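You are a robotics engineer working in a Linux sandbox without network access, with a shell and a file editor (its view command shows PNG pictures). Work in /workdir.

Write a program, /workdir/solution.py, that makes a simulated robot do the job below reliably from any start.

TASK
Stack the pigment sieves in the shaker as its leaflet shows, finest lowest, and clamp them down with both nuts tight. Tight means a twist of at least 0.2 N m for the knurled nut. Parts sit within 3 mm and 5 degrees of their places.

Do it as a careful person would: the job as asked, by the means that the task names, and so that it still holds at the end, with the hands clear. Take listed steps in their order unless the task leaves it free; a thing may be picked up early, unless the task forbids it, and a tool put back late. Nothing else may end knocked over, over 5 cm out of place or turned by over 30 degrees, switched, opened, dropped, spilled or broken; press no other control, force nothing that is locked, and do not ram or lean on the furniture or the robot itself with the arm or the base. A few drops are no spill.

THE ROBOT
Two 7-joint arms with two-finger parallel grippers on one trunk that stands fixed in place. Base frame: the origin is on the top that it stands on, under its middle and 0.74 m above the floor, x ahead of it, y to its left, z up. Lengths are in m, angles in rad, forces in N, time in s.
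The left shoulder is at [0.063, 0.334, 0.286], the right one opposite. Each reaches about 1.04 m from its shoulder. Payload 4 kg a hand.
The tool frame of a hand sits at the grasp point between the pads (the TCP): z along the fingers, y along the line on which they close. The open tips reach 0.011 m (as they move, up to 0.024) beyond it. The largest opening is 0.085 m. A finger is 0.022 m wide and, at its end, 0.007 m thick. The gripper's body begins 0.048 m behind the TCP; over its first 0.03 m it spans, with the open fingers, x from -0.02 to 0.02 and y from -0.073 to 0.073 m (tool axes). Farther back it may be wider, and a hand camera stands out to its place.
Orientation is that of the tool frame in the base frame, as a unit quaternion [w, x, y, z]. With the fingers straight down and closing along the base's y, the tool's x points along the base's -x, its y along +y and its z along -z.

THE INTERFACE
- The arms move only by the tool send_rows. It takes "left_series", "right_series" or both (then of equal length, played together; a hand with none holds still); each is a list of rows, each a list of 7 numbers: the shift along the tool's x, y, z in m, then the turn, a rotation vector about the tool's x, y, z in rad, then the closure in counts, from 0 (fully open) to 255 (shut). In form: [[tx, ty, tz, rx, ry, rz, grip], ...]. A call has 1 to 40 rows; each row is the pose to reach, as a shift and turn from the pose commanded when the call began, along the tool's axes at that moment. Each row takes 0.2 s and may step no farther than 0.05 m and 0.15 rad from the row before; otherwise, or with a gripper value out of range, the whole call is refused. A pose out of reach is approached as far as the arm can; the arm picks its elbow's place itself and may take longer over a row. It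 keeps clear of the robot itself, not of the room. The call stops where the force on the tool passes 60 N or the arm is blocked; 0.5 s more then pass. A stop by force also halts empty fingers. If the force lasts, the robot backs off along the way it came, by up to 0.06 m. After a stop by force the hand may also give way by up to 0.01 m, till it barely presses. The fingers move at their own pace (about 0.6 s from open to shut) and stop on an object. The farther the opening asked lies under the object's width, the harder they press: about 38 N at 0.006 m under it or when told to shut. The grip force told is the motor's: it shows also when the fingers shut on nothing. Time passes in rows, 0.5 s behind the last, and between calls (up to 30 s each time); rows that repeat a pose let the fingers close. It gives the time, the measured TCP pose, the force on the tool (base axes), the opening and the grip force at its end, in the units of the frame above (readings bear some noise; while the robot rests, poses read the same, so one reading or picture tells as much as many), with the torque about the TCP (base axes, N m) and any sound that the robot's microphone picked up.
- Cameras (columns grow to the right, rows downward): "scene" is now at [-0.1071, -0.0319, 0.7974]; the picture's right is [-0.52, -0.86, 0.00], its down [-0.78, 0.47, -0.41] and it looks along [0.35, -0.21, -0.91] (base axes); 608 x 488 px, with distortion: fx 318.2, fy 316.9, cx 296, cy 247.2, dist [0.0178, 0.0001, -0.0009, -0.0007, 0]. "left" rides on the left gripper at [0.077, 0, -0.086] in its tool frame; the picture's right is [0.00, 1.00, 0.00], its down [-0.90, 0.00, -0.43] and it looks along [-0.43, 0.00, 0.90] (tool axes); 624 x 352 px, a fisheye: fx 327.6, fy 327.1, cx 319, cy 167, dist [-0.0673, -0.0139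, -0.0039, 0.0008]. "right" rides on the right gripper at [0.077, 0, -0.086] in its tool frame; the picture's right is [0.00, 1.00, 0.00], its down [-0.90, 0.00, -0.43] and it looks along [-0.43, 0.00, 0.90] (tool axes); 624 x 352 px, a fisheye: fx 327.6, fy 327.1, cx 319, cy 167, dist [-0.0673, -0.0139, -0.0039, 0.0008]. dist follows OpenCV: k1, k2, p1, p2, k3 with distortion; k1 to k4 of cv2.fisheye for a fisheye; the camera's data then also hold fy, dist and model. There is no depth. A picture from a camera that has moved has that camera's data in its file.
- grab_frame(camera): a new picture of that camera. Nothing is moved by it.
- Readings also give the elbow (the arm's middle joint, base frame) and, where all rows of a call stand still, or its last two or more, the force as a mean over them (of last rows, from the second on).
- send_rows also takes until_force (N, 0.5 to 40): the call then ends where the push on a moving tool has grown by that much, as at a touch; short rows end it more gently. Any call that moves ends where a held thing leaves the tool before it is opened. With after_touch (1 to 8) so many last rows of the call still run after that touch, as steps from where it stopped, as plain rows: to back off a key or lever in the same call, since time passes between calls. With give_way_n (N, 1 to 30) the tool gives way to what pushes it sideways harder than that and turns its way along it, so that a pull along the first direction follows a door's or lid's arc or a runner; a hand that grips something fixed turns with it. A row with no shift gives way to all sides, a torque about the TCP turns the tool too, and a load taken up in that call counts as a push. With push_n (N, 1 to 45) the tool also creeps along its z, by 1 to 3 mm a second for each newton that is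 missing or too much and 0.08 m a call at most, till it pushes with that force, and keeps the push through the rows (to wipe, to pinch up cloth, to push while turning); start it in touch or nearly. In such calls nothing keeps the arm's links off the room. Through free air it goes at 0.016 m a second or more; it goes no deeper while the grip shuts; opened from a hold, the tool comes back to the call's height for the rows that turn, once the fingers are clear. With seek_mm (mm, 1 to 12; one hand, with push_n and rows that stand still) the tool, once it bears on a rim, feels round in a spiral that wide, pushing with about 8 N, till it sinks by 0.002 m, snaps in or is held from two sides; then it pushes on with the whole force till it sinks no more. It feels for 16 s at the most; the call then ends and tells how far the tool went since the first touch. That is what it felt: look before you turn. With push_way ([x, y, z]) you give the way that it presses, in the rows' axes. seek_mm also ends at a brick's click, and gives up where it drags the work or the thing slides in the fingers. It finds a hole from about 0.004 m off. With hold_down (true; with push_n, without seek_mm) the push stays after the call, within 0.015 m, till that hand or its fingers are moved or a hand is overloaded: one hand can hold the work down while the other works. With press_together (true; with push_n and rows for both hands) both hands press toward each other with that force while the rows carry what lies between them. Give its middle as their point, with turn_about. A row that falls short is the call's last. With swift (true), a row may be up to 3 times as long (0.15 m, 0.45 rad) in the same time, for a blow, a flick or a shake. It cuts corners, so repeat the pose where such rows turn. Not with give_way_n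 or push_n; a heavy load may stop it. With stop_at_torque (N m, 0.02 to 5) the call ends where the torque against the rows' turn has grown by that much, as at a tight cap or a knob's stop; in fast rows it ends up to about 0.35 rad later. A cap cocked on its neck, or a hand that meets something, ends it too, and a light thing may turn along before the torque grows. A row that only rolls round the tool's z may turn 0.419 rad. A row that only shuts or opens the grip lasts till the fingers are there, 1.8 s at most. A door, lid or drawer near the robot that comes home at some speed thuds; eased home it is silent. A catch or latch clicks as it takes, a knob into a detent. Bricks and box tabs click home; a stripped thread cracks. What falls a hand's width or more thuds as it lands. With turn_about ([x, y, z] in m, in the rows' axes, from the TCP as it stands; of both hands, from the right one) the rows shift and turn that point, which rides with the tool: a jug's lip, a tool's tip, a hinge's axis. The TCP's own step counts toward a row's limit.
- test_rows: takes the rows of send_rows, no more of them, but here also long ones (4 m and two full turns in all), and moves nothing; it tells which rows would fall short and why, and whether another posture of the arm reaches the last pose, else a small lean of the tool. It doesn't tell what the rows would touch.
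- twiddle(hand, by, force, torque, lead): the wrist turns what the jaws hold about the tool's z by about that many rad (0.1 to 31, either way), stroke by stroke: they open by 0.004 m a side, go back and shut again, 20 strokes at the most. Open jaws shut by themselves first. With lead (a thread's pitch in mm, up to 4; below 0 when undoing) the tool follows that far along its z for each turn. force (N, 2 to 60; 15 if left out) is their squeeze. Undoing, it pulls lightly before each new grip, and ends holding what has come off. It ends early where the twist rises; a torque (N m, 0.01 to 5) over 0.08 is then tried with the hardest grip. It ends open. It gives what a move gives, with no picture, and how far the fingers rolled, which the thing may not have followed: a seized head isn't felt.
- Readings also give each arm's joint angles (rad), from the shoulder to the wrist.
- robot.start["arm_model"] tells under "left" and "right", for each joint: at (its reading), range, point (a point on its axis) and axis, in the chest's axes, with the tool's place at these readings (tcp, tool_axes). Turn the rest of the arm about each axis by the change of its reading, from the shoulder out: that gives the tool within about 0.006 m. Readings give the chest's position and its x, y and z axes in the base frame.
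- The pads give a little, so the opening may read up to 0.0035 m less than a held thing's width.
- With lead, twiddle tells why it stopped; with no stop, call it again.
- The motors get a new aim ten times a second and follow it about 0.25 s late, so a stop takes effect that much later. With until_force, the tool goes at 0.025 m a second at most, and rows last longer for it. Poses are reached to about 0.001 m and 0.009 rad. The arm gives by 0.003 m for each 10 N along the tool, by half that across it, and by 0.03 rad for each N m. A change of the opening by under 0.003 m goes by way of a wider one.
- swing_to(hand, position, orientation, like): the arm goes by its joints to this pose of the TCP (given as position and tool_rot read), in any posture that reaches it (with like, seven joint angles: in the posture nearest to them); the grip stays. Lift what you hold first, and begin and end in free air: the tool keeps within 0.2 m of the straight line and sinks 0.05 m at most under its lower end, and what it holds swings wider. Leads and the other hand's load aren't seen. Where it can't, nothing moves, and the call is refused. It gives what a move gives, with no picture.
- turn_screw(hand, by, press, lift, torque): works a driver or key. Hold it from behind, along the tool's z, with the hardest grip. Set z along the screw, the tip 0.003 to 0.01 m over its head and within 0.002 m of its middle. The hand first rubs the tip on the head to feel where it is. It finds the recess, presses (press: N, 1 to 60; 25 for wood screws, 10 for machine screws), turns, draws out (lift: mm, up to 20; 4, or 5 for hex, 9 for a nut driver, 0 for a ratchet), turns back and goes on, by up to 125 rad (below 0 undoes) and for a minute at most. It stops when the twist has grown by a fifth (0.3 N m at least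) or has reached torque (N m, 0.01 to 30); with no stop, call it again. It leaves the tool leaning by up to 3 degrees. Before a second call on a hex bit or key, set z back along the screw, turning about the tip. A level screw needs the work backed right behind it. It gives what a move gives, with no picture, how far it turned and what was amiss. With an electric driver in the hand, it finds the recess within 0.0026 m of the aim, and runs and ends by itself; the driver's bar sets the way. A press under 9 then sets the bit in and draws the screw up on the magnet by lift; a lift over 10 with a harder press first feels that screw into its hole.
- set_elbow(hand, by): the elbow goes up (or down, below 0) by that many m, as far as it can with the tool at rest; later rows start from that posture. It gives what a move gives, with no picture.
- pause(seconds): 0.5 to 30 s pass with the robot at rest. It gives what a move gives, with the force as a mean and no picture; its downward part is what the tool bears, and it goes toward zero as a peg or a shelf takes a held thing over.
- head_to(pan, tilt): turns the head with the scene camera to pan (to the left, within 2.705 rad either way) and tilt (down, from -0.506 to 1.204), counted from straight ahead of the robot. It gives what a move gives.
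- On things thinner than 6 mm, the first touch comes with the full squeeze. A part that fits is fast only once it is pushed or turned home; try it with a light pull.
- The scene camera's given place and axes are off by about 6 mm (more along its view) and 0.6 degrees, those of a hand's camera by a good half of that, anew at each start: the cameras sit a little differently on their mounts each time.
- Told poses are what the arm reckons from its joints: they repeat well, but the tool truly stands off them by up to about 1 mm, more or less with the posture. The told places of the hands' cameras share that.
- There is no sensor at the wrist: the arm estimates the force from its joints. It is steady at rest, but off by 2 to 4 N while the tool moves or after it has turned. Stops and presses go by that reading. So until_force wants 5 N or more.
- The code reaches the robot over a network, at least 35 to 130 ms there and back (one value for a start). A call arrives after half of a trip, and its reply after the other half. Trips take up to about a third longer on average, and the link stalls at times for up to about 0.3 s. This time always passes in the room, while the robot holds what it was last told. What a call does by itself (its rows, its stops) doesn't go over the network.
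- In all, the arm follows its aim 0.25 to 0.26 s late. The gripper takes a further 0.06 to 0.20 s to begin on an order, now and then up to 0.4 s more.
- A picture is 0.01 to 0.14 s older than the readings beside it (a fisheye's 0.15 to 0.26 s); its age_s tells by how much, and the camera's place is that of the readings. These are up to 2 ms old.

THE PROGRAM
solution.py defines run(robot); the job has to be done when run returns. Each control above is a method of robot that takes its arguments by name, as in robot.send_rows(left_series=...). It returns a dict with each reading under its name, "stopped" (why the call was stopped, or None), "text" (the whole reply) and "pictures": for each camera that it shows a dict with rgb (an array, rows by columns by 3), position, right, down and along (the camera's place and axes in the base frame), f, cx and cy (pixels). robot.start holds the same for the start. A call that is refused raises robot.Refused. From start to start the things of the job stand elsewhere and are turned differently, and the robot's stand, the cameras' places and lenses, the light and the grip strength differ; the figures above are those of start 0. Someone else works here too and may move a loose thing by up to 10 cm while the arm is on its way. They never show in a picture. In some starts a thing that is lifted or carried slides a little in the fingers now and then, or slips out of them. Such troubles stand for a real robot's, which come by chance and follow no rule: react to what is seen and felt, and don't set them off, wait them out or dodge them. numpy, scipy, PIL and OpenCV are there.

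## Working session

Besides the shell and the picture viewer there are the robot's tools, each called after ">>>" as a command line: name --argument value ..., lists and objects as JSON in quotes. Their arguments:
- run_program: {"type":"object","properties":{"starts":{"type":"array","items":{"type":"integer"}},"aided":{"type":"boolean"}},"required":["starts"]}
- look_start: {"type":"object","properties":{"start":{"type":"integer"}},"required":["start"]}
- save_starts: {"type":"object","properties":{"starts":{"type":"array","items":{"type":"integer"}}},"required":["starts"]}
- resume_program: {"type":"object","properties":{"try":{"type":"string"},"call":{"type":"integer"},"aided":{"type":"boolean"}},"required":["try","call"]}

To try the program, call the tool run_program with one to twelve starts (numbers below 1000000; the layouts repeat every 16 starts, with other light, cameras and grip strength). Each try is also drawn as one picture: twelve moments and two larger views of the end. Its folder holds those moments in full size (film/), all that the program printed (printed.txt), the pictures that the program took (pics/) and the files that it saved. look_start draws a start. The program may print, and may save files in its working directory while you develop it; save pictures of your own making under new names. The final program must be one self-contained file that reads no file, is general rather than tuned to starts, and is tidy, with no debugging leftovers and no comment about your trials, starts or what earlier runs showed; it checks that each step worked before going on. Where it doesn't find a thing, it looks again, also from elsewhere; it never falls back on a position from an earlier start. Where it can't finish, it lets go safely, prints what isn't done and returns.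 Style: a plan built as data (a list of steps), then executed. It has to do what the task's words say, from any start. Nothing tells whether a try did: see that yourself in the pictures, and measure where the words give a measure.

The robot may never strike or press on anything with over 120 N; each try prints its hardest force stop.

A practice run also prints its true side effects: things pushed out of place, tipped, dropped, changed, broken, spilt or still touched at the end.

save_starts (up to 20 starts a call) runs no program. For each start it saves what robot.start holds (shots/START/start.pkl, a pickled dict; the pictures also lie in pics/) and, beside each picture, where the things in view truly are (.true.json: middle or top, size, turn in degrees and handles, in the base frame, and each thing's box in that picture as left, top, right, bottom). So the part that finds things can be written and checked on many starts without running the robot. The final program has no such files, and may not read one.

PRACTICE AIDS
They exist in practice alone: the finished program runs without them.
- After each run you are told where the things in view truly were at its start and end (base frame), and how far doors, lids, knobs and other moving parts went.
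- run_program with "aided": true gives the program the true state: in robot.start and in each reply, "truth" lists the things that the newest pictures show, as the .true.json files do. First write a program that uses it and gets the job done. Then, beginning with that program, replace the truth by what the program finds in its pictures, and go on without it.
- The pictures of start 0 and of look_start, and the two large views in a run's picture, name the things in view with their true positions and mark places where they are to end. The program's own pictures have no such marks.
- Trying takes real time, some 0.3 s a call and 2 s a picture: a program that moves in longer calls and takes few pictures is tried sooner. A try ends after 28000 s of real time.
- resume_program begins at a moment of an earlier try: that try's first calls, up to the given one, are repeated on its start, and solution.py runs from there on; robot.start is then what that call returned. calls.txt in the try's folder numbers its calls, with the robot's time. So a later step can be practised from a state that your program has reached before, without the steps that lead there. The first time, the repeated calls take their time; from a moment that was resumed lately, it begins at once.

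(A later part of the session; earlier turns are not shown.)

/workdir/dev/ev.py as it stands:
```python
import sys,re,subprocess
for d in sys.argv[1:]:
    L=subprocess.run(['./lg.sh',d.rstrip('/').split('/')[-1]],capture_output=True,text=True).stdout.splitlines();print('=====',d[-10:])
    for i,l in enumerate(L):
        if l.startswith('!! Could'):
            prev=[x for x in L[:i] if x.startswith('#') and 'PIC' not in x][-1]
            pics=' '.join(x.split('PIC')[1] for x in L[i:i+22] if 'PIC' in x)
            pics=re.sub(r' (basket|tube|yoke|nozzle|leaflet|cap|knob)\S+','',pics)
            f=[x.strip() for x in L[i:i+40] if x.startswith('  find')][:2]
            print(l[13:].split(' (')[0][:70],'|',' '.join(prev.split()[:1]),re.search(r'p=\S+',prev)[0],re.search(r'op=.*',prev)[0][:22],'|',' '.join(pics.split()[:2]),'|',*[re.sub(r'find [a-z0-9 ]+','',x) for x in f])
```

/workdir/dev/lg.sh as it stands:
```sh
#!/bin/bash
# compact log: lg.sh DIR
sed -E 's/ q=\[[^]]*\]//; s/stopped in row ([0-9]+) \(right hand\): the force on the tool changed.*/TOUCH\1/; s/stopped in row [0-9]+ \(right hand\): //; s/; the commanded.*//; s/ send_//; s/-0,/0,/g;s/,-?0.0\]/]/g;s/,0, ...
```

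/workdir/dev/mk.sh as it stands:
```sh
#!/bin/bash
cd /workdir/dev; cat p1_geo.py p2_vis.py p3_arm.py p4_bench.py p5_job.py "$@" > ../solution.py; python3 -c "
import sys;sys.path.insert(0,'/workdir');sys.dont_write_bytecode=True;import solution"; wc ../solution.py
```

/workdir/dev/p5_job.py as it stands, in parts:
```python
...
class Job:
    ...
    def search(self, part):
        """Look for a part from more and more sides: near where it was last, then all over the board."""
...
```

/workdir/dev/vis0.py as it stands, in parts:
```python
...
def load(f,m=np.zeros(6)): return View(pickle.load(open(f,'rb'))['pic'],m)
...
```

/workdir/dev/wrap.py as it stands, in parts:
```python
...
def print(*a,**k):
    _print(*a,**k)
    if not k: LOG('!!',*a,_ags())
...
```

>>> run_program --starts '[7,8,9,10,11,12,13,14]' --aided true

```text
start 7: the program ran to its end; ended at 1161 s after 420 calls; force stops 0; side effects: none; picture: runs/016_start7/film.png
truly, at the start (base frame, m): catch pan middle [0.206, -0.085, 0.026], turned 90.0 degrees; test sieve middle [0.321, -0.575, 0.026], turned 112.0 degrees; test sieve middle [0.261, -0.19, 0.026], turned 77.0 degrees; test sieve middle [0.241, -0.475, 0.026], turned 103.0 degrees; test sieve middle [0.336, -0.09, 0.026], turned 68.0 degrees; sieve cover middle [0.201, -0.575, 0.026], turned 90.0 degrees; clamp bar middle [0.416, -0.33, 0.023], turned 90.0 degrees; knurled nut middle [0.391, -0.474, 0.017], turned -90.0 degrees; knurled nut middle [0.391, -0.186, 0.017], turned -90.0 degrees; sieve shaker base middle [0.271, -0.33, 0.094], turned 90.0 degrees; painting t-shirt middle [0.312, -0.774, 0.038], its own corners (two of the hem, then the upper outer ends) [[0.32, -0.854, 0.006], [0.308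, -0.782, 0.005], [0.41, -0.725, 0.005], [0.236, -0.829, 0.005]], the middle of its top edge [0.336, -0.687, 0.012], 20% lying open; sieve board middle [0.301, -0.33, 0.01], turned 90.0 degrees; basket middle [0.321, -0.778, 0.035], turned 0.0 degrees; empty paint tube middle [0.211, 0.098, 0.045], turned 90.0 degrees; brass nozzle middle [0.211, 0.158, 0.029], turned 90.0 degrees
truly, at the end (base frame, m): catch pan middle [0.271, -0.33, 0.037], turned 87.0 degrees; test sieve middle [0.272, -0.33, 0.063], turned 89.0 degrees; test sieve middle [0.272, -0.33, 0.089], turned 90.0 degrees; test sieve middle [0.272, -0.33, 0.115], turned 89.0 degrees; test sieve middle [0.272, -0.331, 0.141], turned 160.0 degrees; sieve cover middle [0.272, -0.331, 0.168], turned 90.0 degrees; clamp bar middle [0.272, -0.331, 0.165], turned 90.0 degrees; knurled nut middle [0.27, -0.39, 0.176], turned 47.0 degrees; knurled nut middle [0.271, -0.27, 0.177], turned -58.0 degrees; sieve shaker base middle [0.271, -0.33, 0.094], turned 90.0 degrees; sieve board middle [0.301, -0.33, 0.01], turned 90.0 degrees; brass nozzle middle [0.211, 0.158, 0.029], turned 90.0 degrees; brass screw cap middle [0.206, 0.44, 0.008], turned -90.0 degrees; palm knob middle [0.211, 0.51, 0.012], turned -90.0 degrees; empty paint tube middle [0.211, 0.098, 0.045], turned 90.0 degrees
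Could not fit the catch pan: injected drop.
Could not fit the 1000 um sieve: injected drop.
Could not screw on the first nut: injected drop.
Could not screw on the second nut: injected drop.
The sieves are stacked and clamped.

start 8: the program ran to its end; ended at 1062 s after 469 calls; force stops 0; side effects: none; picture: runs/016_start8/film.png
truly, at the start (base frame, m): catch pan middle [0.206, -0.085, 0.026], turned 90.0 degrees; test sieve middle [0.321, -0.575, 0.026], turned 112.0 degrees; test sieve middle [0.261, -0.19, 0.026], turned 77.0 degrees; test sieve middle [0.241, -0.475, 0.026], turned 103.0 degrees; test sieve middle [0.336, -0.09, 0.026], turned 68.0 degrees; sieve cover middle [0.201, -0.575, 0.026], turned 90.0 degrees; clamp bar middle [0.416, -0.33, 0.023], turned 90.0 degrees; knurled nut middle [0.391, -0.474, 0.017], turned -90.0 degrees; knurled nut middle [0.391, -0.186, 0.017], turned -90.0 degrees; sieve shaker base middle [0.271, -0.33, 0.094], turned 90.0 degrees; sieve board middle [0.301, -0.33, 0.01], turned 90.0 degrees; painting t-shirt middle [0.312, -0.774, 0.038], its own corners (two of the hem, then the upper outer ends) [[0.32, -0.854, 0.006], [0.309, -0.782, 0.005], [0.41, -0.725, 0.005], [0.236, -0.829, 0.005]], the middle of its top edge [0.336, -0.686, 0.012], 20% lying open; empty paint tube middle [0.211, 0.098, 0.045], turned 90.0 degrees; basket middle [0.321, -0.778, 0.035], turned 0.0 degrees
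truly, at the end (base frame, m): catch pan middle [0.271, -0.331, 0.038], turned 90.0 degrees; test sieve middle [0.271, -0.33, 0.064], turned 93.0 degrees; test sieve middle [0.27, -0.331, 0.09], turned 90.0 degrees; test sieve middle [0.271, -0.33, 0.116], turned 90.0 degrees; test sieve middle [0.271, -0.33, 0.142], turned 167.0 degrees; sieve cover middle [0.271, -0.33, 0.169], turned 60.0 degrees; clamp bar middle [0.27, -0.331, 0.166], turned 90.0 degrees; knurled nut middle [0.271, -0.39, 0.179], turned -174.0 degrees; knurled nut middle [0.271, -0.27, 0.179], turned -175.0 degrees; sieve shaker base middle [0.271, -0.33, 0.094], turned 90.0 degrees; sieve board middle [0.301, -0.33, 0.01], turned 90.0 degrees; leaflet middle [-0.115, -0.343, 0.133], turned 91.0 degrees; brass nozzle middle [0.211, 0.158, 0.029], turned 90.0 degrees; brass screw cap middle [0.206, 0.44, 0.008], turned -90.0 degrees; empty paint tube middle [0.211, 0.098, 0.045], turned 90.0 degrees
Could not fit the 1000 um sieve: injected drop.
Could not fit the cover: injected drop.
Could not screw on the first nut: injected drop.
Could not screw on the second nut: injected drop.
Could not screw on the second nut: it slipped out of the fingers.
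Could not screw on the second nut: the arm fell short of its pose.
Could not screw on the second nut: the arm fell short of its pose.
Could not screw on the second nut: the arm fell short of its pose.
Could not screw on the second nut: the arm fell short of its pose.
Could not take the hand away: the arm fell short of its pose.
Could not take the hand away: the arm fell short of its pose.
Could not take the hand away: the arm fell short of its pose.
Could not take the hand away: the arm fell short of its pose.
Could not take the hand away: the arm fell short of its pose.
Could not take the hand away: the arm fell short of its pose.
Not done: screw on the second nut; bring the first nut to bear; bring the second nut to bear; tighten both nuts; look the clamp over.

start 9: the program ran to its end; ended at 910 s after 302 calls; force stops 0; side effects: none; picture: runs/016_start9/film.png
truly, at the start (base frame, m): catch pan middle [0.206, -0.085, 0.026], turned 90.0 degrees; test sieve middle [0.321, -0.575, 0.026], turned 112.0 degrees; test sieve middle [0.261, -0.19, 0.026], turned 77.0 degrees; test sieve middle [0.241, -0.475, 0.026], turned 103.0 degrees; test sieve middle [0.336, -0.09, 0.026], turned 68.0 degrees; sieve cover middle [0.201, -0.575, 0.026], turned 90.0 degrees; clamp bar middle [0.416, -0.33, 0.023], turned 90.0 degrees; knurled nut middle [0.391, -0.474, 0.017], turned -90.0 degrees; knurled nut middle [0.391, -0.186, 0.017], turned -90.0 degrees; painting t-shirt middle [0.312, -0.774, 0.038], its own corners (two of the hem, then the upper outer ends) [[0.32, -0.854, 0.006], [0.308, -0.782, 0.005], [0.41, -0.725, 0.005], [0.236, -0.829, 0.005]], the middle of its top edge [0.336, -0.687, 0.012], 20% lying open; basket middle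 [0.321, -0.778, 0.035], turned 0.0 degrees; sieve board middle [0.301, -0.33, 0.01], turned 90.0 degrees; sieve shaker base middle [0.271, -0.33, 0.094], turned 90.0 degrees; empty paint tube middle [0.211, 0.098, 0.045], turned 90.0 degrees
truly, at the end (base frame, m): catch pan middle [0.271, -0.33, 0.037], turned 89.0 degrees; test sieve middle [0.27, -0.33, 0.063], turned 90.0 degrees; test sieve middle [0.271, -0.33, 0.089], turned 90.0 degrees; test sieve middle [0.272, -0.331, 0.115], turned 90.0 degrees; test sieve middle [0.272, -0.331, 0.141], turned 89.0 degrees; sieve cover middle [0.272, -0.331, 0.168], turned 90.0 degrees; clamp bar middle [0.272, -0.331, 0.165], turned 90.0 degrees; knurled nut middle [0.271, -0.39, 0.176], turned 64.0 degrees; knurled nut middle [0.271, -0.27, 0.177], turned -98.0 degrees; sieve shaker base middle [0.271, -0.33, 0.094], turned 90.0 degrees; sieve board middle [0.301, -0.33, 0.01], turned 90.0 degrees; brass nozzle middle [0.211, 0.158, 0.029], turned 90.0 degrees; brass screw cap middle [0.206, 0.44, 0.008], turned -90.0 degrees; palm knob middle [0.211, 0.51, 0.012], turned -90.0 degrees; leaflet middle [-0.112, -0.326, 0.133], turned 93.0 degrees
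The sieves are stacked and clamped.

start 10: the program ran to its end; ended at 1233 s after 478 calls; force stops 0; side effects: none; picture: runs/016_start10/film.png
truly, at the start (base frame, m): catch pan middle [0.206, -0.085, 0.026], turned 90.0 degrees; test sieve middle [0.321, -0.575, 0.026], turned 112.0 degrees; test sieve middle [0.261, -0.19, 0.026], turned 77.0 degrees; test sieve middle [0.241, -0.475, 0.026], turned 103.0 degrees; test sieve middle [0.336, -0.09, 0.026], turned 68.0 degrees; sieve cover middle [0.201, -0.575, 0.026], turned 90.0 degrees; clamp bar middle [0.416, -0.33, 0.023], turned 90.0 degrees; knurled nut middle [0.391, -0.474, 0.017], turned -90.0 degrees; knurled nut middle [0.391, -0.186, 0.017], turned -90.0 degrees; painting t-shirt middle [0.312, -0.774, 0.038], its own corners (two of the hem, then the upper outer ends) [[0.32, -0.854, 0.006], [0.308, -0.782, 0.005], [0.41, -0.725, 0.005], [0.236, -0.829, 0.005]], the middle of its top edge [0.336, -0.687, 0.012], 20% lying open; sieve board middle [0.301, -0.33, 0.01], turned 90.0 degrees; basket middle [0.321, -0.778, 0.035], turned 0.0 degrees; sieve shaker base middle [0.271, -0.33, 0.094], turned 90.0 degrees; empty paint tube middle [0.211, 0.098, 0.045], turned 90.0 degrees; brass nozzle middle [0.211, 0.158, 0.029], turned 90.0 degrees
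truly, at the end (base frame, m): catch pan middle [0.271, -0.331, 0.037], turned 91.0 degrees; test sieve middle [0.272, -0.33, 0.063], turned 61.0 degrees; test sieve middle [0.271, -0.331, 0.089], turned 89.0 degrees; test sieve middle [0.271, -0.331, 0.115], turned 89.0 degrees; test sieve middle [0.272, -0.332, 0.141], turned 90.0 degrees; sieve cover middle [0.271, -0.332, 0.168], turned 93.0 degrees; clamp bar middle [0.272, -0.331, 0.165], turned 90.0 degrees; knurled nut middle [0.271, -0.39, 0.176], turned 65.0 degrees; knurled nut middle [0.271, -0.27, 0.177], turned -73.0 degrees; sieve shaker base middle [0.271, -0.33, 0.094], turned 90.0 degrees; sieve board middle [0.301, -0.33, 0.01], turned 90.0 degrees; brass nozzle middle [0.211, 0.158, 0.029], turned 90.0 degrees; brass screw cap middle [0.206, 0.44, 0.008], turned -90.0 degrees; palm knob middle [0.211, 0.51, 0.012], turned -90.0 degrees; empty paint tube middle [0.211, 0.098, 0.045], turned 90.0 degrees
Could not fit the 125 um sieve: injected drop.
Could not fit the 1000 um sieve: it slipped out of the fingers.
Could not fit the clamp bar: injected drop.
Could not screw on the first nut: injected drop.
Could not screw on the second nut: injected drop.
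The sieves are stacked and clamped.

start 11: the program ran to its end; ended at 1847 s after 444 calls; force stops 0; side effects: none; picture: runs/016_start11/film.png
truly, at the start (base frame, m): catch pan middle [0.206, -0.085, 0.026], turned 90.0 degrees; test sieve middle [0.321, -0.575, 0.026], turned 112.0 degrees; test sieve middle [0.261, -0.19, 0.026], turned 77.0 degrees; test sieve middle [0.241, -0.475, 0.026], turned 103.0 degrees; test sieve middle [0.336, -0.09, 0.026], turned 68.0 degrees; sieve cover middle [0.201, -0.575, 0.026], turned 90.0 degrees; clamp bar middle [0.416, -0.33, 0.023], turned 90.0 degrees; knurled nut middle [0.391, -0.474, 0.017], turned -90.0 degrees; knurled nut middle [0.391, -0.186, 0.017], turned -90.0 degrees; sieve shaker base middle [0.271, -0.33, 0.094], turned 90.0 degrees; sieve board middle [0.301, -0.33, 0.01], turned 90.0 degrees; painting t-shirt middle [0.312, -0.774, 0.038], its own corners (two of the hem, then the upper outer ends) [[0.32, -0.854, 0.006], [0.308, -0.782, 0.005], [0.41, -0.725, 0.005], [0.236, -0.829, 0.005]], the middle of its top edge [0.336, -0.687, 0.012], 20% lying open; empty paint tube middle [0.211, 0.098, 0.045], turned 90.0 degrees; basket middle [0.321, -0.778, 0.035], turned 0.0 degrees; brass nozzle middle [0.211, 0.158, 0.029], turned 90.0 degrees
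truly, at the end (base frame, m): catch pan middle [0.272, -0.329, 0.037], turned 90.0 degrees; test sieve middle [0.272, -0.329, 0.063], turned 90.0 degrees; test sieve middle [0.272, -0.329, 0.089], turned 89.0 degrees; test sieve middle [0.272, -0.329, 0.115], turned 89.0 degrees; test sieve middle [0.272, -0.33, 0.141], turned 90.0 degrees; sieve cover middle [0.272, -0.33, 0.168], turned 89.0 degrees; clamp bar middle [0.273, -0.33, 0.165], turned 89.0 degrees; knurled nut middle [0.271, -0.389, 0.176], turned 63.0 degrees; knurled nut middle [0.272, -0.269, 0.177], turned -89.0 degrees; sieve shaker base middle [0.272, -0.329, 0.094], turned 89.0 degrees; sieve board middle [0.301, -0.33, 0.01], turned 90.0 degrees; brass nozzle middle [0.211, 0.158, 0.029], turned 90.0 degrees; brass screw cap middle [0.206, 0.44, 0.008], turned -90.0 degrees; palm knob middle [0.211, 0.51, 0.012], turned -90.0 degrees
Could not tighten both nuts: the nuts do not come tight.
Could not tighten both nuts: the nuts do not come tight.
The sieves are stacked and clamped.

start 12: the program ran to its end; ended at 1129 s after 406 calls; force stops 0; side effects: none; picture: runs/016_start12/film.png
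truly, at the start (base frame, m): catch pan middle [0.206, -0.085, 0.026], turned 90.0 degrees; test sieve middle [0.321, -0.575, 0.026], turned 112.0 degrees; test sieve middle [0.261, -0.19, 0.026], turned 77.0 degrees; test sieve middle [0.241, -0.475, 0.026], turned 103.0 degrees; test sieve middle [0.336, -0.09, 0.026], turned 68.0 degrees; sieve cover middle [0.201, -0.575, 0.026], turned 90.0 degrees; clamp bar middle [0.416, -0.33, 0.023], turned 90.0 degrees; knurled nut middle [0.391, -0.474, 0.017], turned -90.0 degrees; knurled nut middle [0.391, -0.186, 0.017], turned -90.0 degrees; sieve shaker base middle [0.271, -0.33, 0.094], turned 90.0 degrees; sieve board middle [0.301, -0.33, 0.01], turned 90.0 degrees; empty paint tube middle [0.211, 0.098, 0.045], turned 90.0 degrees; painting t-shirt middle [0.312, -0.774, 0.038], its own corners (two of the hem, then the upper outer ends) [[0.32, -0.854, 0.006], [0.309, -0.782, 0.005], [0.41, -0.725, 0.005], [0.236, -0.829, 0.005]], the middle of its top edge [0.336, -0.686, 0.012], 20% lying open
truly, at the end (base frame, m): catch pan middle [0.272, -0.331, 0.037], turned 91.0 degrees; test sieve middle [0.272, -0.33, 0.063], turned 90.0 degrees; test sieve middle [0.273, -0.331, 0.089], turned 90.0 degrees; test sieve middle [0.272, -0.33, 0.115], turned 90.0 degrees; test sieve middle [0.272, -0.331, 0.141], turned 89.0 degrees; sieve cover middle [0.272, -0.33, 0.168], turned 91.0 degrees; clamp bar middle [0.272, -0.33, 0.165], turned 90.0 degrees; knurled nut middle [0.272, -0.39, 0.176], turned 95.0 degrees; knurled nut middle [0.272, -0.27, 0.177], turned -73.0 degrees; sieve shaker base middle [0.272, -0.33, 0.094], turned 90.0 degrees; sieve board middle [0.301, -0.33, 0.01], turned 90.0 degrees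; brass nozzle middle [0.211, 0.158, 0.029], turned 90.0 degrees; brass screw cap middle [0.206, 0.44, 0.008], turned -90.0 degrees
Could not fit the 125 um sieve: injected drop.
Could not fit the clamp bar: injected drop.
Could not screw on the first nut: injected drop.
Could not screw on the second nut: injected drop.
The sieves are stacked and clamped.

start 13: the program ran to its end; ended at 1083 s after 396 calls; force stops 0; side effects: none; picture: runs/016_start13/film.png
truly, at the start (base frame, m): catch pan middle [0.206, -0.085, 0.026], turned 90.0 degrees; test sieve middle [0.321, -0.575, 0.026], turned 112.0 degrees; test sieve middle [0.261, -0.19, 0.026], turned 77.0 degrees; test sieve middle [0.241, -0.475, 0.026], turned 103.0 degrees; test sieve middle [0.336, -0.09, 0.026], turned 68.0 degrees; sieve cover middle [0.201, -0.575, 0.026], turned 90.0 degrees; clamp bar middle [0.416, -0.33, 0.023], turned 90.0 degrees; knurled nut middle [0.391, -0.474, 0.017], turned -90.0 degrees; knurled nut middle [0.391, -0.186, 0.017], turned -90.0 degrees; empty paint tube middle [0.211, 0.098, 0.045], turned 90.0 degrees; sieve shaker base middle [0.271, -0.33, 0.094], turned 90.0 degrees; sieve board middle [0.301, -0.33, 0.01], turned 90.0 degrees; painting t-shirt middle [0.312, -0.774, 0.038], its own corners (two of the hem, then the upper outer ends) [[0.32, -0.854, 0.006], [0.308, -0.782, 0.005], [0.41, -0.725, 0.005], [0.236, -0.829, 0.005]], the middle of its top edge [0.336, -0.687, 0.012], 20% lying open; brass nozzle middle [0.211, 0.158, 0.029], turned 90.0 degrees; basket middle [0.321, -0.778, 0.035], turned 0.0 degrees
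truly, at the end (base frame, m): catch pan middle [0.272, -0.329, 0.037], turned 1.0 degrees; test sieve middle [0.272, -0.33, 0.063], turned 91.0 degrees; test sieve middle [0.273, -0.33, 0.089], turned 91.0 degrees; test sieve middle [0.272, -0.33, 0.115], turned 90.0 degrees; test sieve middle [0.272, -0.33, 0.141], turned 89.0 degrees; sieve cover middle [0.272, -0.33, 0.168], turned 93.0 degrees; clamp bar middle [0.272, -0.33, 0.165], turned 90.0 degrees; knurled nut middle [0.272, -0.39, 0.176], turned 59.0 degrees; knurled nut middle [0.271, -0.27, 0.177], turned -85.0 degrees; sieve shaker base middle [0.271, -0.33, 0.094], turned 90.0 degrees; sieve board middle [0.301, -0.33, 0.01], turned 90.0 degrees; brass nozzle middle [0.211, 0.158, 0.029], turned 90.0 degrees; brass screw cap middle [0.206, 0.44, 0.008], turned -90.0 degrees; palm knob middle [0.211, 0.51, 0.012], turned -90.0 degrees
Could not fit the catch pan: injected drop.
Could not fit the 250 um sieve: injected drop.
Could not screw on the first nut: injected drop.
Could not screw on the second nut: injected drop.
The sieves are stacked and clamped.

start 14: the program ran to its end; ended at 987 s after 346 calls; force stops 0; side effects: none; picture: runs/016_start14/film.png
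truly, at the start (base frame, m): catch pan middle [0.206, -0.085, 0.026], turned 90.0 degrees; test sieve middle [0.321, -0.575, 0.026], turned 112.0 degrees; test sieve middle [0.261, -0.19, 0.026], turned 77.0 degrees; test sieve middle [0.241, -0.475, 0.026], turned 103.0 degrees; test sieve middle [0.336, -0.09, 0.026], turned 68.0 degrees; sieve cover middle [0.201, -0.575, 0.026], turned 90.0 degrees; clamp bar middle [0.416, -0.33, 0.023], turned 90.0 degrees; knurled nut middle [0.391, -0.474, 0.017], turned -90.0 degrees; knurled nut middle [0.391, -0.186, 0.017], turned -90.0 degrees; sieve shaker base middle [0.271, -0.33, 0.094], turned 90.0 degrees; sieve board middle [0.301, -0.33, 0.01], turned 90.0 degrees; painting t-shirt middle [0.312, -0.774, 0.038], its own corners (two of the hem, then the upper outer ends) [[0.32, -0.854, 0.006], [0.309, -0.782, 0.005], [0.41, -0.725, 0.005], [0.236, -0.829, 0.005]], the middle of its top edge [0.336, -0.686, 0.012], 20% lying open; basket middle [0.321, -0.778, 0.035], turned 0.0 degrees; empty paint tube middle [0.211, 0.098, 0.045], turned 90.0 degrees; brass nozzle middle [0.211, 0.158, 0.029], turned 90.0 degrees
truly, at the end (base frame, m): catch pan middle [0.272, -0.33, 0.037], turned 89.0 degrees; test sieve middle [0.272, -0.33, 0.063], turned 91.0 degrees; test sieve middle [0.271, -0.331, 0.089], turned 90.0 degrees; test sieve middle [0.272, -0.331, 0.115], turned 90.0 degrees; test sieve middle [0.271, -0.331, 0.141], turned 90.0 degrees; sieve cover middle [0.271, -0.331, 0.168], turned 95.0 degrees; clamp bar middle [0.272, -0.331, 0.165], turned 90.0 degrees; knurled nut middle [0.271, -0.39, 0.176], turned 102.0 degrees; knurled nut middle [0.271, -0.27, 0.177], turned -98.0 degrees; sieve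 shaker base middle [0.271, -0.33, 0.094], turned 90.0 degrees; sieve board middle [0.301, -0.33, 0.01], turned 90.0 degrees; brass nozzle middle [0.211, 0.158, 0.029], turned 90.0 degrees; brass screw cap middle [0.206, 0.44, 0.008], turned -90.0 degrees; leaflet middle [-0.102, -0.335, 0.133], turned 91.0 degrees; palm knob middle [0.211, 0.51, 0.012], turned -90.0 degrees
Could not screw on the first nut: it slipped out of the fingers.
The sieves are stacked and clamped.
```

```bash
cd /workdir/dev; cat > tw.py <<'EOF'
import sys,re
for d in sys.argv[1:]:
    out=[]
    for l in open(d+'/log.txt'):
        if ' twidd ' in l:
            y=float(re.search(r'p=\[\S+?,(\S+?),',l)[1]);a=re.search(r'twidd \[(\S+), \S+, (\S+),',l);r=re.search(r'q=\S+ (\S+) ?(.*)',l)
            out.append(f"{'AB'[y>-330]}{'' if float(a[2])<.1 else '!'}{float(r[1]):.2f}{'' if 'torque asked' in r[2] else '~'+r[2][:30]}")
    print(d[-7:],*out)
EOF
python3 tw.py ../runs/016_*; ./lg.sh 016_start8 | awk '/grasp second nut/{g=1} g' | grep -vE 'pause|confirm shaker' | cut -c1-150 | tail -22; tail -32 ../runs/016_start8/log.txt | grep -o 'q=.*' | head -8
```

```text
start10 A14.00~ A13.65~ B14.00~ B13.65~ A10.09 B7.77 A!2.98 B!2.46 A!0.02 B!0.04
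start11 A14.00~ A13.65~ B14.00~ B13.65~ A10.54 B6.86 A!2.76 B!3.35 A!0.66 B!6.77~ A!3.21 B!2.34 A!4.50 B!5.78 A!0.66 B!0.38 A!7.99~ B!2.69 A!2.97 B!0.37 A!2.97 B!6.75~ A!7.23~ B!3.42 A!3.19 B!3.70 A!0.04 B!2.69 A!0.04 B!0.37
start12 A14.00~ A13.65~ B14.00~ B13.65~ A10.54 B7.02 A!2.55 B!2.57 A!3.19 B!0.02 A!0.19 B!0.04
start13 A14.00~ A13.65~ B14.00~ B13.65~ A10.54 B8.74 A!3.19 B!2.67 A!0.04 B!0.19
start14 A14.00~ A13.65~ B14.00~ B13.65~ A10.09 B6.88 A!3.19 B!2.65 A!0.04 B!0.51
_start7 A14.00~ A13.65~ B14.00~ B13.65~ A10.98 B6.30 A!2.50 B!3.51 A!0.37 B!0.66 A!0.31 B!0.63 A!0.37 B!0.04
_start8 A14.00~ A13.65~ B14.00~ B13.65~
_start9 A14.00~ A13.65~ B14.00~ B13.65~ A10.52 B7.31 A!3.18 B!2.65 A!0.04 B!0.51
#456 t=1051.6 [19] p=[265.6,-276.2,229.2] F=[4.0,2.9,2.7] op=39.9  
!! Could not screw on the second nut: the arm fell short of its pose. 
#457 t=1052.4 [1] p=[265.7,-276.2,229.2] F=[4.1,3.0,3.0] op=39.9  
#458 t=1053.3 [4] p=[265.1,-277.1,235.8] F=[2.4,4.0,3.3] op=39.9  
!! Could not take the hand away: the arm fell short of its pose. 
#459 t=1054.1 [1] p=[265.0,-277.1,235.6] F=[2.6,4.7,3.4] op=39.9  
#460 t=1054.9 [4] p=[264.5,-278.6,241.0] F=[2.1,5.0,1.9] op=39.9  
!! Could not take the hand away: the arm fell short of its pose. 
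#461 t=1055.7 [1] p=[264.5,-278.5,240.8] F=[1.8,4.5,1.7] op=39.9  
#462 t=1056.5 [4] p=[263.5,-279.4,247.2] F=[2.2,4.3,1.5] op=39.9  
!! Could not take the hand away: the arm fell short of its pose. 
#463 t=1057.3 [1] p=[263.6,-279.5,247.0] F=[2.3,3.9,1.2] op=39.9  
#464 t=1058.1 [4] p=[262.8,-280.1,251.3] F=[3.5,3.7,2.7] op=39.9  
!! Could not take the hand away: the arm fell short of its pose. 
#465 t=1058.9 [1] p=[262.9,-280.2,251.1] F=[3.8,3.4,2.0] op=39.9  
#466 t=1059.8 [4] p=[262.5,-282.0,256.4] F=[3.0,3.3,2.5] op=39.9  
!! Could not take the hand away: the arm fell short of its pose. 
#467 t=1060.6 [1] p=[262.4,-282.0,256.3] F=[3.0,3.1,2.9] op=39.9  
#468 t=1061.4 [3] p=[261.2,-283.2,263.9] F=[4.2,3.3,3.0] op=39.9  
!! Could not take the hand away: the arm fell short of its pose. 
#469 t=1062.2 [1] p=[261.2,-283.1,263.7] F=[4.5,3.0,3.5] op=39.9  
!! Not done: screw on the second nut; bring the first nut to bear; bring the second nut to bear; tighten both nuts; look the clamp over. 
q=[-2.17,-1.29,-0.61,2.23,-0.66,2.05,-3.06]  
q=[-2.17,-1.29,-0.61,2.23,-0.66,2.05,-3.06]  
q=[-2.17,-1.28,-0.6,2.23,-0.66,2.05,-3.07]  
q=[-2.17,-1.28,-0.6,2.23,-0.66,2.05,-3.07]  
q=[-2.17,-1.28,-0.6,2.23,-0.66,2.05,-3.07]  
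q=[-2.18,-1.28,-0.6,2.24,-0.65,2.04,-3.07]  
q=[-2.18,-1.28,-0.6,2.24,-0.65,2.04,-3.07]  
q=[-2.18,-1.28,-0.6,2.24,-0.65,2.04,-3.07]  
```

```bash
cd /workdir/dev && python3 ev.py ../runs/016_* | grep -v 'fell short' | sed -E 's/: injected drop. \| #([0-9]+) p=\S+ op=\S+/ INJ #\1/' | cut -c1-190; grep -c 'grasp.*nut' ../runs/016_*/log.txt
```

```text
===== 16_start10
fit the 125 um sieve: injected drop.  | #56 p=[383.4,-404.7,104.1] op=13.9   | sieve[338,-477,26]y104t0 | [337.8,-477.3,9.0]y0.2t0.0 [0.89]
fit the 1000 um sieve: it slipped out of the fingers.  | #139 p=[369.0,-103.0,104.4] op=0.0   | sieve[335,-90,26]y69t0 | [335.1,-90.5,9.0]y1.0t0.0 [0.9]
fit the clamp bar: injected drop.  | #203 p=[415.5,-329.9,203.4] op=38.4   |  | [416.1,-330.1,19.0]y90.0t0.0 [0.45, 0.5, 0.98]
screw on the first nut: injected drop.  | #248 p=[376.4,-390.0,115.9] op=35.3   | nut[331,-393,21]y-82t90 | [325.9,-393.4,30.5]y0.1t179.6 [0.54, 0.64, 0.75, 0.95] [391.4,-468.5,24.0]y-0.1t18
screw on the second nut: injected drop.  | #375 p=[359.4,-271.2,222.5] op=36.5   | nut[377,-316,17]y-47t0 | [376.9,-316.4,9.0]y0.2t0.0 [0.53, 0.54, 0.79, 0.97]
===== 16_start11
tighten both nuts: the nuts do not come tight.  | #318 p=[271.8,-270.0,196.4] op=38.5 5.777 the twis | sieve[272,-330,115]y90t0 nut[271,-390,176]y79t0 |
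tighten both nuts: the nuts do not come tight.  | #375 p=[271.6,-269.6,196.6] op=39.2 6.754  | bar[273,-331,165]y89t0 pan[272,-329,37]y89t0 |
===== 16_start12
fit the 125 um sieve: injected drop.  | #55 p=[373.3,-458.4,105.3] op=14.1   | sieve[327,-535,26]y108t0 | [328.0,-535.0,9.0]y0.3t0.0 [0.87, 0.96]
fit the clamp bar: injected drop.  | #183 p=[372.2,-329.2,244.4] op=38.4   | bar[416,-330,23]y91t0 | [417.4,-329.1,19.0]y90.9t0.0 [0.59, 0.62, 0.65, 0.98]
screw on the first nut: injected drop.  | #228 p=[378.9,-389.5,115.8] op=35.2   | nut[357,-390,17]y-92t0 | [358.2,-389.6,9.0]y0.0t0.0 [0.62, 0.63, 0.83, 1.0]
screw on the second nut: injected drop.  | #289 p=[361.6,-269.8,71.7] op=35.2   | nut[378,-225,17]y-90t0 | [378.4,-223.9,9.0]y-0.0t0.0 [0.64, 0.66, 0.72, 1.0]
===== 16_start13
fit the catch pan: injected drop.  | #34 p=[393.2,-84.9,103.6] op=14.0   | pan[335,-90,57]y89t25 sieve[337,-90,26]y68t0 | None [0.39, 0.49, 0.5, 0.54] [328.0,-88.7,41.8]y0.8t24.6 [0.41, 0.47
fit the 250 um sieve: injected drop.  | #103 p=[396.6,-278.4,104.8] op=14.0   | sieve[359,-211,34]y80t15 | [363.7,-208.8,17.4]y-1.3t17.0 [0.48, 0.94]
screw on the first nut: injected drop.  | #232 p=[388.9,-419.4,116.4] op=35.6   | nut[358,-419,17]y-107t0 | [358.6,-419.0,9.0]y-0.1t0.0 [0.6, 0.74, 0.75, 1.0]
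screw on the second nut: injected drop.  | #293 p=[361.0,-270.6,89.7] op=35.6   | nut[363,-267,17]y-90t0 | [363.2,-266.6,9.0]y-0.0t0.0 [0.59, 0.64, 0.73, 1.0]
===== 16_start14
screw on the first nut: it slipped out of the fingers.  | #182 p=[361.4,-391.0,118.4] op=0.0  the held thing | nut[372,-428,21]y72t90 | [365.6,-427.5,21.7]y77.5t90.0 [0.75, 0.78, 0.8, 0.83] 
===== 016_start7
fit the catch pan: injected drop.  | #33 p=[397.0,-325.8,103.2] op=14.0   | pan[363,-290,31]y87t9 | [365.4,-290.3,14.0]y0.2t8.0 [0.3, 0.31, 0.36, 1.0]
fit the 1000 um sieve: injected drop.  | #141 p=[395.9,-330.9,162.2] op=14.0   | sieve[359,-331,26]y86t0 | [359.2,-330.6,9.0]y-0.1t0.0 [0.95]
screw on the first nut: injected drop.  | #226 p=[359.9,-390.2,221.8] op=35.2   | nut[362,-389,17]y-90t0 | [362.1,-389.3,9.0]y-0.0t0.0 [0.57, 0.61, 0.73, 1.0]
screw on the second nut: injected drop.  | #289 p=[387.7,-242.1,111.5] op=35.5   | nut[357,-243,17]y-88t0 | [357.5,-242.8,9.0]y-0.1t0.0 [0.63, 0.65, 0.78, 1.0]
===== 016_start8
fit the 1000 um sieve: injected drop.  | #120 p=[396.6,-330.7,183.6] op=14.1   | sieve[365,-329,26]y92t0 bar[417,-330,23]y90t0 | [364.8,-328.9,9.0]y-0.1t0.0 [0.97]
fit the cover: injected drop.  | #163 p=[360.0,-382.2,86.8] op=23.9   | cover[354,-444,33]y89t14 | [357.7,-446.2,16.5]y0.6t12.0 [0.5, 1.0]
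screw on the first nut: injected drop.  | #227 p=[360.0,-390.3,75.1] op=35.7   | nut[380,-413,17]y80t180 | [380.3,-413.0,24.0]y0.0t180.0 [0.73, 0.74, 0.86, 1.0] [394.0,-463.0,21.7]y179.0t90.
screw on the second nut: injected drop.  | #334 p=[386.1,-241.0,112.4] op=35.7   | nut[335,-260,17]y-49t180 | [334.2,-260.3,24.0]y0.1t180.0 [0.71, 0.84, 0.87, 1.0] [391.3,-199.0,21.7]y0.5t90
screw on the second nut: it slipped out of the fingers.  | #400 p=[390.0,-186.6,71.7] op=0.0   | nut[390,-180,17]y-22t0 | [390.0,-179.9,9.0]y-0.1t0.0 [0.7, 0.71, 0.78, 1.0]
===== 016_start9
../runs/016_start10/log.txt:7
../runs/016_start11/log.txt:2
../runs/016_start12/log.txt:4
../runs/016_start13/log.txt:4
../runs/016_start14/log.txt:4
../runs/016_start7/log.txt:4
../runs/016_start8/log.txt:9
../runs/016_start9/log.txt:2
```

```bash
cd /workdir/dev && grep -n -B4 -A1 'twidd' ../runs/016_start11/log.txt | sed -n '29,50p' | cut -c1-200; echo; grep -E 'grasp|twidd|pause' ../runs/016_start8/log.txt | sed -E 's/ t=.*p=/ /; s/F=.*q=//; s/(== grasp [a-z0-9 ]+).*/\1/' | awk 'NR%2==1 || /grasp/' | cut -c1-90; python3 -c "
import pickle;s=pickle.load(open('/workdir/shots/0/start.pkl','rb'));print(s['arm_model']['right']['range'])"
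```

```text
358-  confirm shaker True [270.7,-330.0,9.0]y89.9t0.0 (a=1.00 d=[-0.4,0,0,0,0,-0.0])
359-  confirm first nut True [271.2,-390.3,171.0]y89.9t0.0 (a=0.96 d=[-0.1,0,0,0,0,0.0])
360-#253 t=655.9 send_ [8, 9] p=[271.0,-389.7,213.3] F=[-0.4,-0.2,0.6] op=39.9 q=[-0.02,-0.1,0.24,2.29,0.03,0.95,0.24]  
361-#254 t=657.4 send_ [5, 8] p=[270.1,-389.9,199.3] F=[-0.3,-0.4,0.3] op=39.9 q=[-0.02,-0.07,0.24,2.32,0.02,0.89,0.25]  
362:#255 t=714.8 twidd [14, 15, 0.07, 1.25] p=[271.1,-390.6,197.1] F=[0.6,1.0,0.2] op=39.2 q=[-0.12,-0.06,0.17,2.32,0.0,0.89,-0.07] 10.542 the twist at the wrist rose to the torque asked for
363-#256 t=716.0 send_ [1] p=[271.1,-390.6,197.0] F=[0.9,1.0,-0.1] op=39.9 q=[-0.12,-0.06,0.17,2.32,0.0,0.89,-0.07]  
--
367-  confirm shaker True [270.9,-330.3,9.0]y89.8t0.0 (a=1.00 d=[0.2,-0.3,0,0,0,-0.0])
368-  confirm second nut True [271.7,-270.5,171.0]y89.8t0.0 (a=0.96 d=[0,-0,0,0,0,0.0])
369-#260 t=721.8 send_ [8, 9] p=[270.8,-270.6,213.1] F=[0.0,-1.0,-0.2] op=39.9 q=[0.11,-0.08,-0.14,2.27,-0.01,0.95,-0.25]  
370-#261 t=723.4 send_ [5, 8] p=[271.1,-270.6,199.3] F=[0.0,0.7,0.7] op=39.9 q=[0.11,-0.06,-0.15,2.3,-0.01,0.9,-0.26]  
371:#262 t=771.9 twidd [14, 15, 0.07, 1.25] p=[272.0,-270.2,197.8] F=[0.1,0.3,0.3] op=39.2 q=[0.11,-0.05,-0.16,2.3,-0.0,0.89,-0.16] 6.859 the twist at the wrist rose to the torque asked for
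372-#263 t=773.1 send_ [1] p=[272.0,-270.2,197.8] F=[0.5,-0.1,0.6] op=39.9 q=[0.11,-0.05,-0.16,2.3,-0.0,0.89,-0.16]  
--
376-  confirm shaker True [270.9,-330.4,9.0]y89.6t0.0 (a=1.00 d=[0,-0.1,0,0,0,-0.2])
377-  confirm first nut True [272.0,-390.6,170.0]y89.6t0.0 (a=0.97 d=[1.5,-0.2,0,0,0,0.0])
378-#267 t=778.9 send_ [8, 9] p=[269.6,-389.8,211.7] F=[-0.9,0.7,-1.8] op=39.9 q=[-0.09,-0.09,0.17,2.29,0.02,0.95,0.25]  
379-#268 t=780.5 send_ [5, 8] p=[271.0,-390.5,198.5] F=[0.5,-0.2,1.2] op=39.9 q=[-0.09,-0.06,0.18,2.31,0.02,0.89,0.26]  
380:#269 t=801.0 twidd [8, 15, 0.3, 1.25] p=[270.7,-390.1,198.0] F=[-0.5,-0.2,1.2] op=39.2 q=[-0.22,-0.07,0.05,2.32,0.01,0.88,-1.76] 2.758 the twist at the wrist rose to the torque asked for
381-#270 t=801.8 send_ [1] p=[270.7,-390.1,198.0] F=[-0.3,0.0,1.3] op=39.2 q=[-0.22,-0.07,0.05,2.32,0.01,0.88,-1.76]  
--
385-  confirm shaker True [271.0,-330.5,9.0]y89.8t0.0 (a=1.00 d=[0.1,-0.1,0,0,0,0.2])

#6 85.3 q=[0.16,0.0,0.18,1.89,0.0,1.26,0.02]  
#11 85.3 q=[-0.05,0.01,0.34,2.15,-0.01,0.99,-1.17]  
#17 85.3 q=[0.36,0.11,-0.15,2.03,0.02,1.0,-0.53]  
== grasp catch pan 
#31 4.0 q=[0.65,0.35,-0.35,2.24,0.22,0.58,0.4]  
#41 30.0 q=[-0.34,0.27,-0.39,2.4,0.21,0.51,1.33]  
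== grasp 125 um sieve 
#46 30.0 q=[-0.69,0.4,0.02,2.04,-0.07,0.69,-0.43]  
#56 4.4 q=[0.12,0.2,0.15,2.4,-0.06,0.54,-1.49]  
== grasp 250 um sieve 
#75 4.0 q=[0.48,0.29,-0.03,2.36,0.01,0.49,0.84]  
#85 30.0 q=[-0.13,0.09,-0.13,2.31,0.01,0.74,1.56]  
== grasp 500 um sieve 
#90 30.0 q=[-0.48,0.21,0.11,2.37,-0.04,0.56,-0.75]  
#100 4.0 q=[0.13,0.08,0.16,2.32,-0.02,0.75,-1.54]  
== grasp 1000 um sieve 
#118 4.0 q=[0.42,0.49,-0.28,2.0,0.21,0.68,0.37]  
#128 85.3 q=[-0.14,0.22,-0.41,1.92,0.11,1.03,0.74]  
== grasp 1000 um sieve 
#133 30.9 q=[-0.29,0.33,-0.21,2.19,0.11,0.63,0.26]  
#143 4.4 q=[-0.68,0.05,-0.69,2.25,0.04,0.86,1.54]  
== grasp cover 
#161 14.1 q=[-1.16,0.36,-0.13,2.34,0.1,0.44,0.94]  
#171 85.3 q=[-0.28,0.22,-0.36,1.91,0.09,1.03,0.76]  
== grasp cover 
#176 42.4 q=[-0.44,0.21,-0.12,2.39,0.2,0.34,0.66]  
#186 14.1 q=[0.01,-0.11,0.01,2.29,0.0,0.97,-0.0]  
== grasp clamp bar 
#204 27.9 q=[-0.0,0.48,0.0,2.12,-0.01,0.54,1.58]  
#214 49.6 q=[-0.02,-0.15,-0.01,2.24,0.0,1.05,1.57]  
== grasp first nut 
#218 39.7 q=[-0.26,0.42,0.2,2.08,-0.13,0.66,0.55]  
#231 84.8 q=[-0.04,0.21,0.43,1.92,-0.1,1.03,-0.72]  
== grasp first nut 
#247 25.6 q=[-0.08,0.73,0.27,1.78,-0.17,1.1,0.18]  
#258 85.3 q=[0.13,0.32,0.45,1.78,-0.15,1.08,1.04]  
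== grasp first nut 
#262 39.7 q=[-0.18,0.71,0.82,1.88,-0.79,1.29,-0.19]  
#276 85.3 q=[0.24,0.52,1.22,1.79,-0.52,1.21,-0.31]  
== grasp first nut 
#291 23.5 q=[0.06,0.56,0.65,2.13,-0.57,0.63,0.99]  
#301 39.9 q=[0.68,-0.26,0.76,2.2,0.2,1.14,-0.01]  
#309 35.9 q=[-0.04,-0.08,0.23,2.31,0.02,0.9,-1.18] 13.998 
#316 36.7 q=[-0.14,-0.07,0.14,2.32,0.02,0.88,-0.82] 13.648 
== grasp second nut 
#330 25.6 q=[0.35,0.51,-0.07,2.12,0.07,0.52,-0.48]  
#342 85.3 q=[0.17,0.25,-0.37,1.87,0.1,1.04,0.76]  
== grasp second nut 
#347 39.7 q=[0.18,0.57,-0.09,1.92,0.06,1.09,-0.04]  
#362 85.3 q=[-0.09,0.34,-0.4,1.75,0.15,1.08,-1.0]  
== grasp second nut 
#377 23.5 q=[0.26,0.8,-0.69,1.89,0.85,1.17,0.16]  
#389 85.3 q=[-0.19,0.61,-1.22,1.74,0.61,1.24,0.28]  
== grasp second nut 
#393 40.3 q=[-0.12,0.53,-0.73,2.06,0.52,0.74,-0.93]  
#404 85.3 q=[-0.24,0.39,-0.65,1.74,0.26,1.1,-1.12]  
== grasp second nut 
#420 23.5 q=[-0.03,0.61,-0.64,2.09,0.62,0.63,-1.04]  
#430 39.9 q=[-0.81,-0.23,-0.85,2.15,-0.19,1.15,0.04]  
#438 35.9 q=[-1.28,-0.3,-1.22,2.29,-0.35,0.98,-1.15] 13.998 
#445 38.0 q=[-1.9,-1.07,-0.89,2.29,-0.76,1.68,-2.95] 13.648 
[[-3.05433, 3.05433], [-2.19911, 2.19911], [-3.05433, 3.05433], [0.03491, 2.53073], [-3.05433, 3.05433], [-2.04204, 2.04204], [-3.05433, 3.05433]]
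```

```bash
cd /workdir/dev && cat > x_tq.py <<'EOF'
def run(robot):
    def truth():
        t=robot.grab_frame(camera='right')['truth'];return ' '.join(f"{x['name'].split()[-1]}:{x['yaw']:.0f}" for x in t if x['name'] in('knurled nut','sieve shaker base'))
    def show(tag,r,pic=False):
        print(tag,'Tz',r['right_torque'],'op',r['right_opening'],'gf',r['right_gripper_force'],'q7',r['right_joint angles'][6],r['stopped'] or '',truth() if pic else '')
    show('start',robot.pause(seconds=1),True)
    r=robot.send_rows(right_series=[[0,0,0,0,0,-.3*k,135] for k in range(1,6)]);show('back',r);show(' rest',robot.pause(seconds=1))
    r=robot.send_rows(right_series=[[0,0,0,0,0,.05*k,135] for k in range(1,4)]);show('fwd free',r);show(' rest',robot.pause(seconds=1))
    show('shut',robot.send_rows(right_series=[[0]*6+[255]]),True)
    for i in range(16):
        r=robot.send_rows(right_series=[[0,0,0,0,0,.05*k,255] for k in range(1,5)])
        p=robot.pause(seconds=.6);print('   mv',r['right_torque'][2],end=' ');show(f'{i}',p,True)
        if abs(p['right_torque'][2])>.42: break
    show('open',robot.send_rows(right_series=[[0]*6+[135]]));show(' rest',robot.pause(seconds=1),True)
    r=robot.twiddle(hand='right',by=2,force=15,torque=.3,lead=1.25);print(r['text']);print(truth())
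    r=robot.twiddle(hand='right',by=2,force=40,torque=.3,lead=1.25);print(r['fingers rolled'],r['stopped'],truth())
EOF
./mk.sh x_tq.py
```

```text
 1230  7162 59980 ../solution.py
```

>>> resume_program --try "016_start11" --call 268 --aided true

```text
start 11: the program ran to its end; ended at 891 s after 63 calls; force stops 0; side effects: none; picture: runs/017_start11/film.png
truly, at the start (base frame, m): catch pan middle [0.206, -0.085, 0.026], turned 90.0 degrees; test sieve middle [0.321, -0.575, 0.026], turned 112.0 degrees; test sieve middle [0.261, -0.19, 0.026], turned 77.0 degrees; test sieve middle [0.241, -0.475, 0.026], turned 103.0 degrees; test sieve middle [0.336, -0.09, 0.026], turned 68.0 degrees; sieve cover middle [0.201, -0.575, 0.026], turned 90.0 degrees; clamp bar middle [0.416, -0.33, 0.023], turned 90.0 degrees; knurled nut middle [0.391, -0.474, 0.017], turned -90.0 degrees; knurled nut middle [0.391, -0.186, 0.017], turned -90.0 degrees; sieve shaker base middle [0.271, -0.33, 0.094], turned 90.0 degrees; sieve board middle [0.301, -0.33, 0.01], turned 90.0 degrees; painting t-shirt middle [0.312, -0.774, 0.038], its own corners (two of the hem, then the upper outer ends) [[0.32, -0.854, 0.006], [0.308, -0.782, 0.005], [0.41, -0.725, 0.005], [0.236, -0.829, 0.005]], the middle of its top edge [0.336, -0.687, 0.012], 20% lying open; empty paint tube middle [0.211, 0.098, 0.045], turned 90.0 degrees; basket middle [0.321, -0.778, 0.035], turned 0.0 degrees; brass nozzle middle [0.211, 0.158, 0.029], turned 90.0 degrees
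truly, at the end (base frame, m): catch pan middle [0.271, -0.33, 0.038], turned 90.0 degrees; test sieve middle [0.272, -0.33, 0.064], turned 90.0 degrees; test sieve middle [0.272, -0.331, 0.09], turned 90.0 degrees; test sieve middle [0.272, -0.331, 0.115], turned 90.0 degrees; test sieve middle [0.272, -0.331, 0.141], turned 90.0 degrees; sieve cover middle [0.272, -0.332, 0.168], turned 90.0 degrees; clamp bar middle [0.272, -0.331, 0.165], turned 90.0 degrees; knurled nut middle [0.271, -0.39, 0.176], turned 75.0 degrees; knurled nut middle [0.272, -0.27, 0.178], turned 75.0 degrees; sieve shaker base middle [0.271, -0.33, 0.094], turned 90.0 degrees; sieve board middle [0.301, -0.33, 0.01], turned 90.0 degrees; leaflet middle [-0.12, -0.286, 0.133], turned 93.0 degrees; painting t-shirt middle [0.312, -0.774, 0.038], its own corners (two of the hem, then the upper outer ends) [[0.32, -0.854, 0.006], [0.308, -0.782, 0.005], [0.41, -0.725, 0.005], [0.236, -0.829, 0.005]], the middle of its top edge [0.336, -0.687, 0.012], 20% lying open; brass nozzle middle [0.211, 0.158, 0.029], turned 90.0 degrees; brass screw cap middle [0.206, 0.44, 0.008], turned -90.0 degrees; basket middle [0.321, -0.778, 0.035], turned 0.0 degrees
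, 0.27, 0.26] op 0.0234 gf 21.0 q7 1.183  nut:-138 nut:75 base:90
   mv 0.35 1 Tz [0.0, 0.11, 0.3] op 0.0234 gf 20.6 q7 1.012  nut:-149 nut:75 base:90
   mv 0.29 2 Tz [-0.21, 0.36, 0.21] op 0.0234 gf 20.5 q7 0.834  nut:-160 nut:75 base:90
   mv 0.4 3 Tz [0.07, 0.31, 0.3] op 0.0234 gf 20.7 q7 0.656  nut:-171 nut:75 base:90
   mv 0.44 4 Tz [-0.14, 0.28, 0.33] op 0.0234 gf 20.5 q7 0.469  nut:177 nut:75 base:90
   mv 0.38 5 Tz [-0.09, 0.4, 0.37] op 0.0234 gf 20.7 q7 0.284  nut:166 nut:75 base:90
   mv 0.35 6 Tz [-0.02, 0.37, 0.27] op 0.0234 gf 20.8 q7 0.096  nut:155 nut:75 base:90
   mv 0.4 7 Tz [-0.1, 0.33, 0.33] op 0.0234 gf 21.0 q7 -0.094  nut:144 nut:75 base:90
   mv 0.32 8 Tz [-0.01, 0.08, 0.21] op 0.0234 gf 21.1 q7 -0.286  nut:133 nut:75 base:90
   mv 0.34 9 Tz [0.18, 0.16, 0.26] op 0.0241 gf 20.4 q7 -0.476  nut:122 nut:75 base:90
   mv 0.38 10 Tz [-0.21, 0.31, 0.31] op 0.0241 gf 20.3 q7 -0.672  nut:110 nut:75 base:90
   mv 0.41 11 Tz [-0.04, 0.26, 0.33] op 0.0241 gf 20.6 q7 -0.864  nut:100 nut:75 base:90
   mv 0.41 12 Tz [-0.22, 0.3, 0.34] op 0.0241 gf 20.3 q7 -1.063  nut:88 nut:75 base:90
   mv 0.31 13 Tz [-0.3, 0.09, 0.31] op 0.0252 gf 21.1 q7 -1.265  nut:88 nut:75 base:90
   mv 0.21 14 Tz [-0.38, 0.04, 0.15] op 0.0255 gf 20.6 q7 -1.456  nut:87 nut:75 base:90
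   mv 0.11 15 Tz [-0.16, -0.01, 0.09] op 0.0248 gf 20.7 q7 -1.662  nut:88 nut:75 base:90
open Tz [-0.16, -0.08, 0.17] op 0.0399 gf 0.1 q7 -1.653  
 rest Tz [-0.2, -0.03, 0.17] op 0.0399 gf 0.0 q7 -1.653  nut:88 nut:75 base:90
time_s: 865.5
left_position: [0.4228, 0.3343, 0.3603]
left_tool_rot: [0.0, 0.0, 1.0, 0.0]
left_contact_force: [0.7, 0.4, -1.5]
left_mean force: [0.64, 0.28, -1.45]
left_torque: [-0.22, -0.13, -0.26]
left_opening: 0.0851
left_gripper_force: 0.0
left_joint angles: [-0.508, 0.157, -0.585, 1.543, 0.087, 1.466, 3.061]
left_elbow: [0.112, 0.3662, 0.7022]
right_position: [0.2704, -0.3902, 0.1981]
right_tool_rot: [-0.001, 0.783, -0.623, 0.0]
right_contact_force: [-0.8, 0.3, 1.5]
right_mean force: [-0.88, 0.18, 1.73]
right_torque: [-0.25, -0.05, 0.11]
right_opening: 0.0381
right_gripper_force: 0.0
right_joint angles: [0.248, -0.084, 0.503, 2.327, 0.049, 0.888, -1.122]
right_elbow: [0.0297, -0.344, 0.7052]
chest position: [-0.0, -0.0001, 0.2858]
chest axes: [[1.0, 0.0, 0.0], [0.0, 1.0, 0.0], [0.0, 0.0, 1.0]]
head pan, tilt: [-0.6, 0.911]
fingers rolled: 1.292
strokes: 4
stopped: the twist at the wrist rose to the torque asked for
nut:82 nut:75 base:90
2.007 None nut:75 nut:75 base:90
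```

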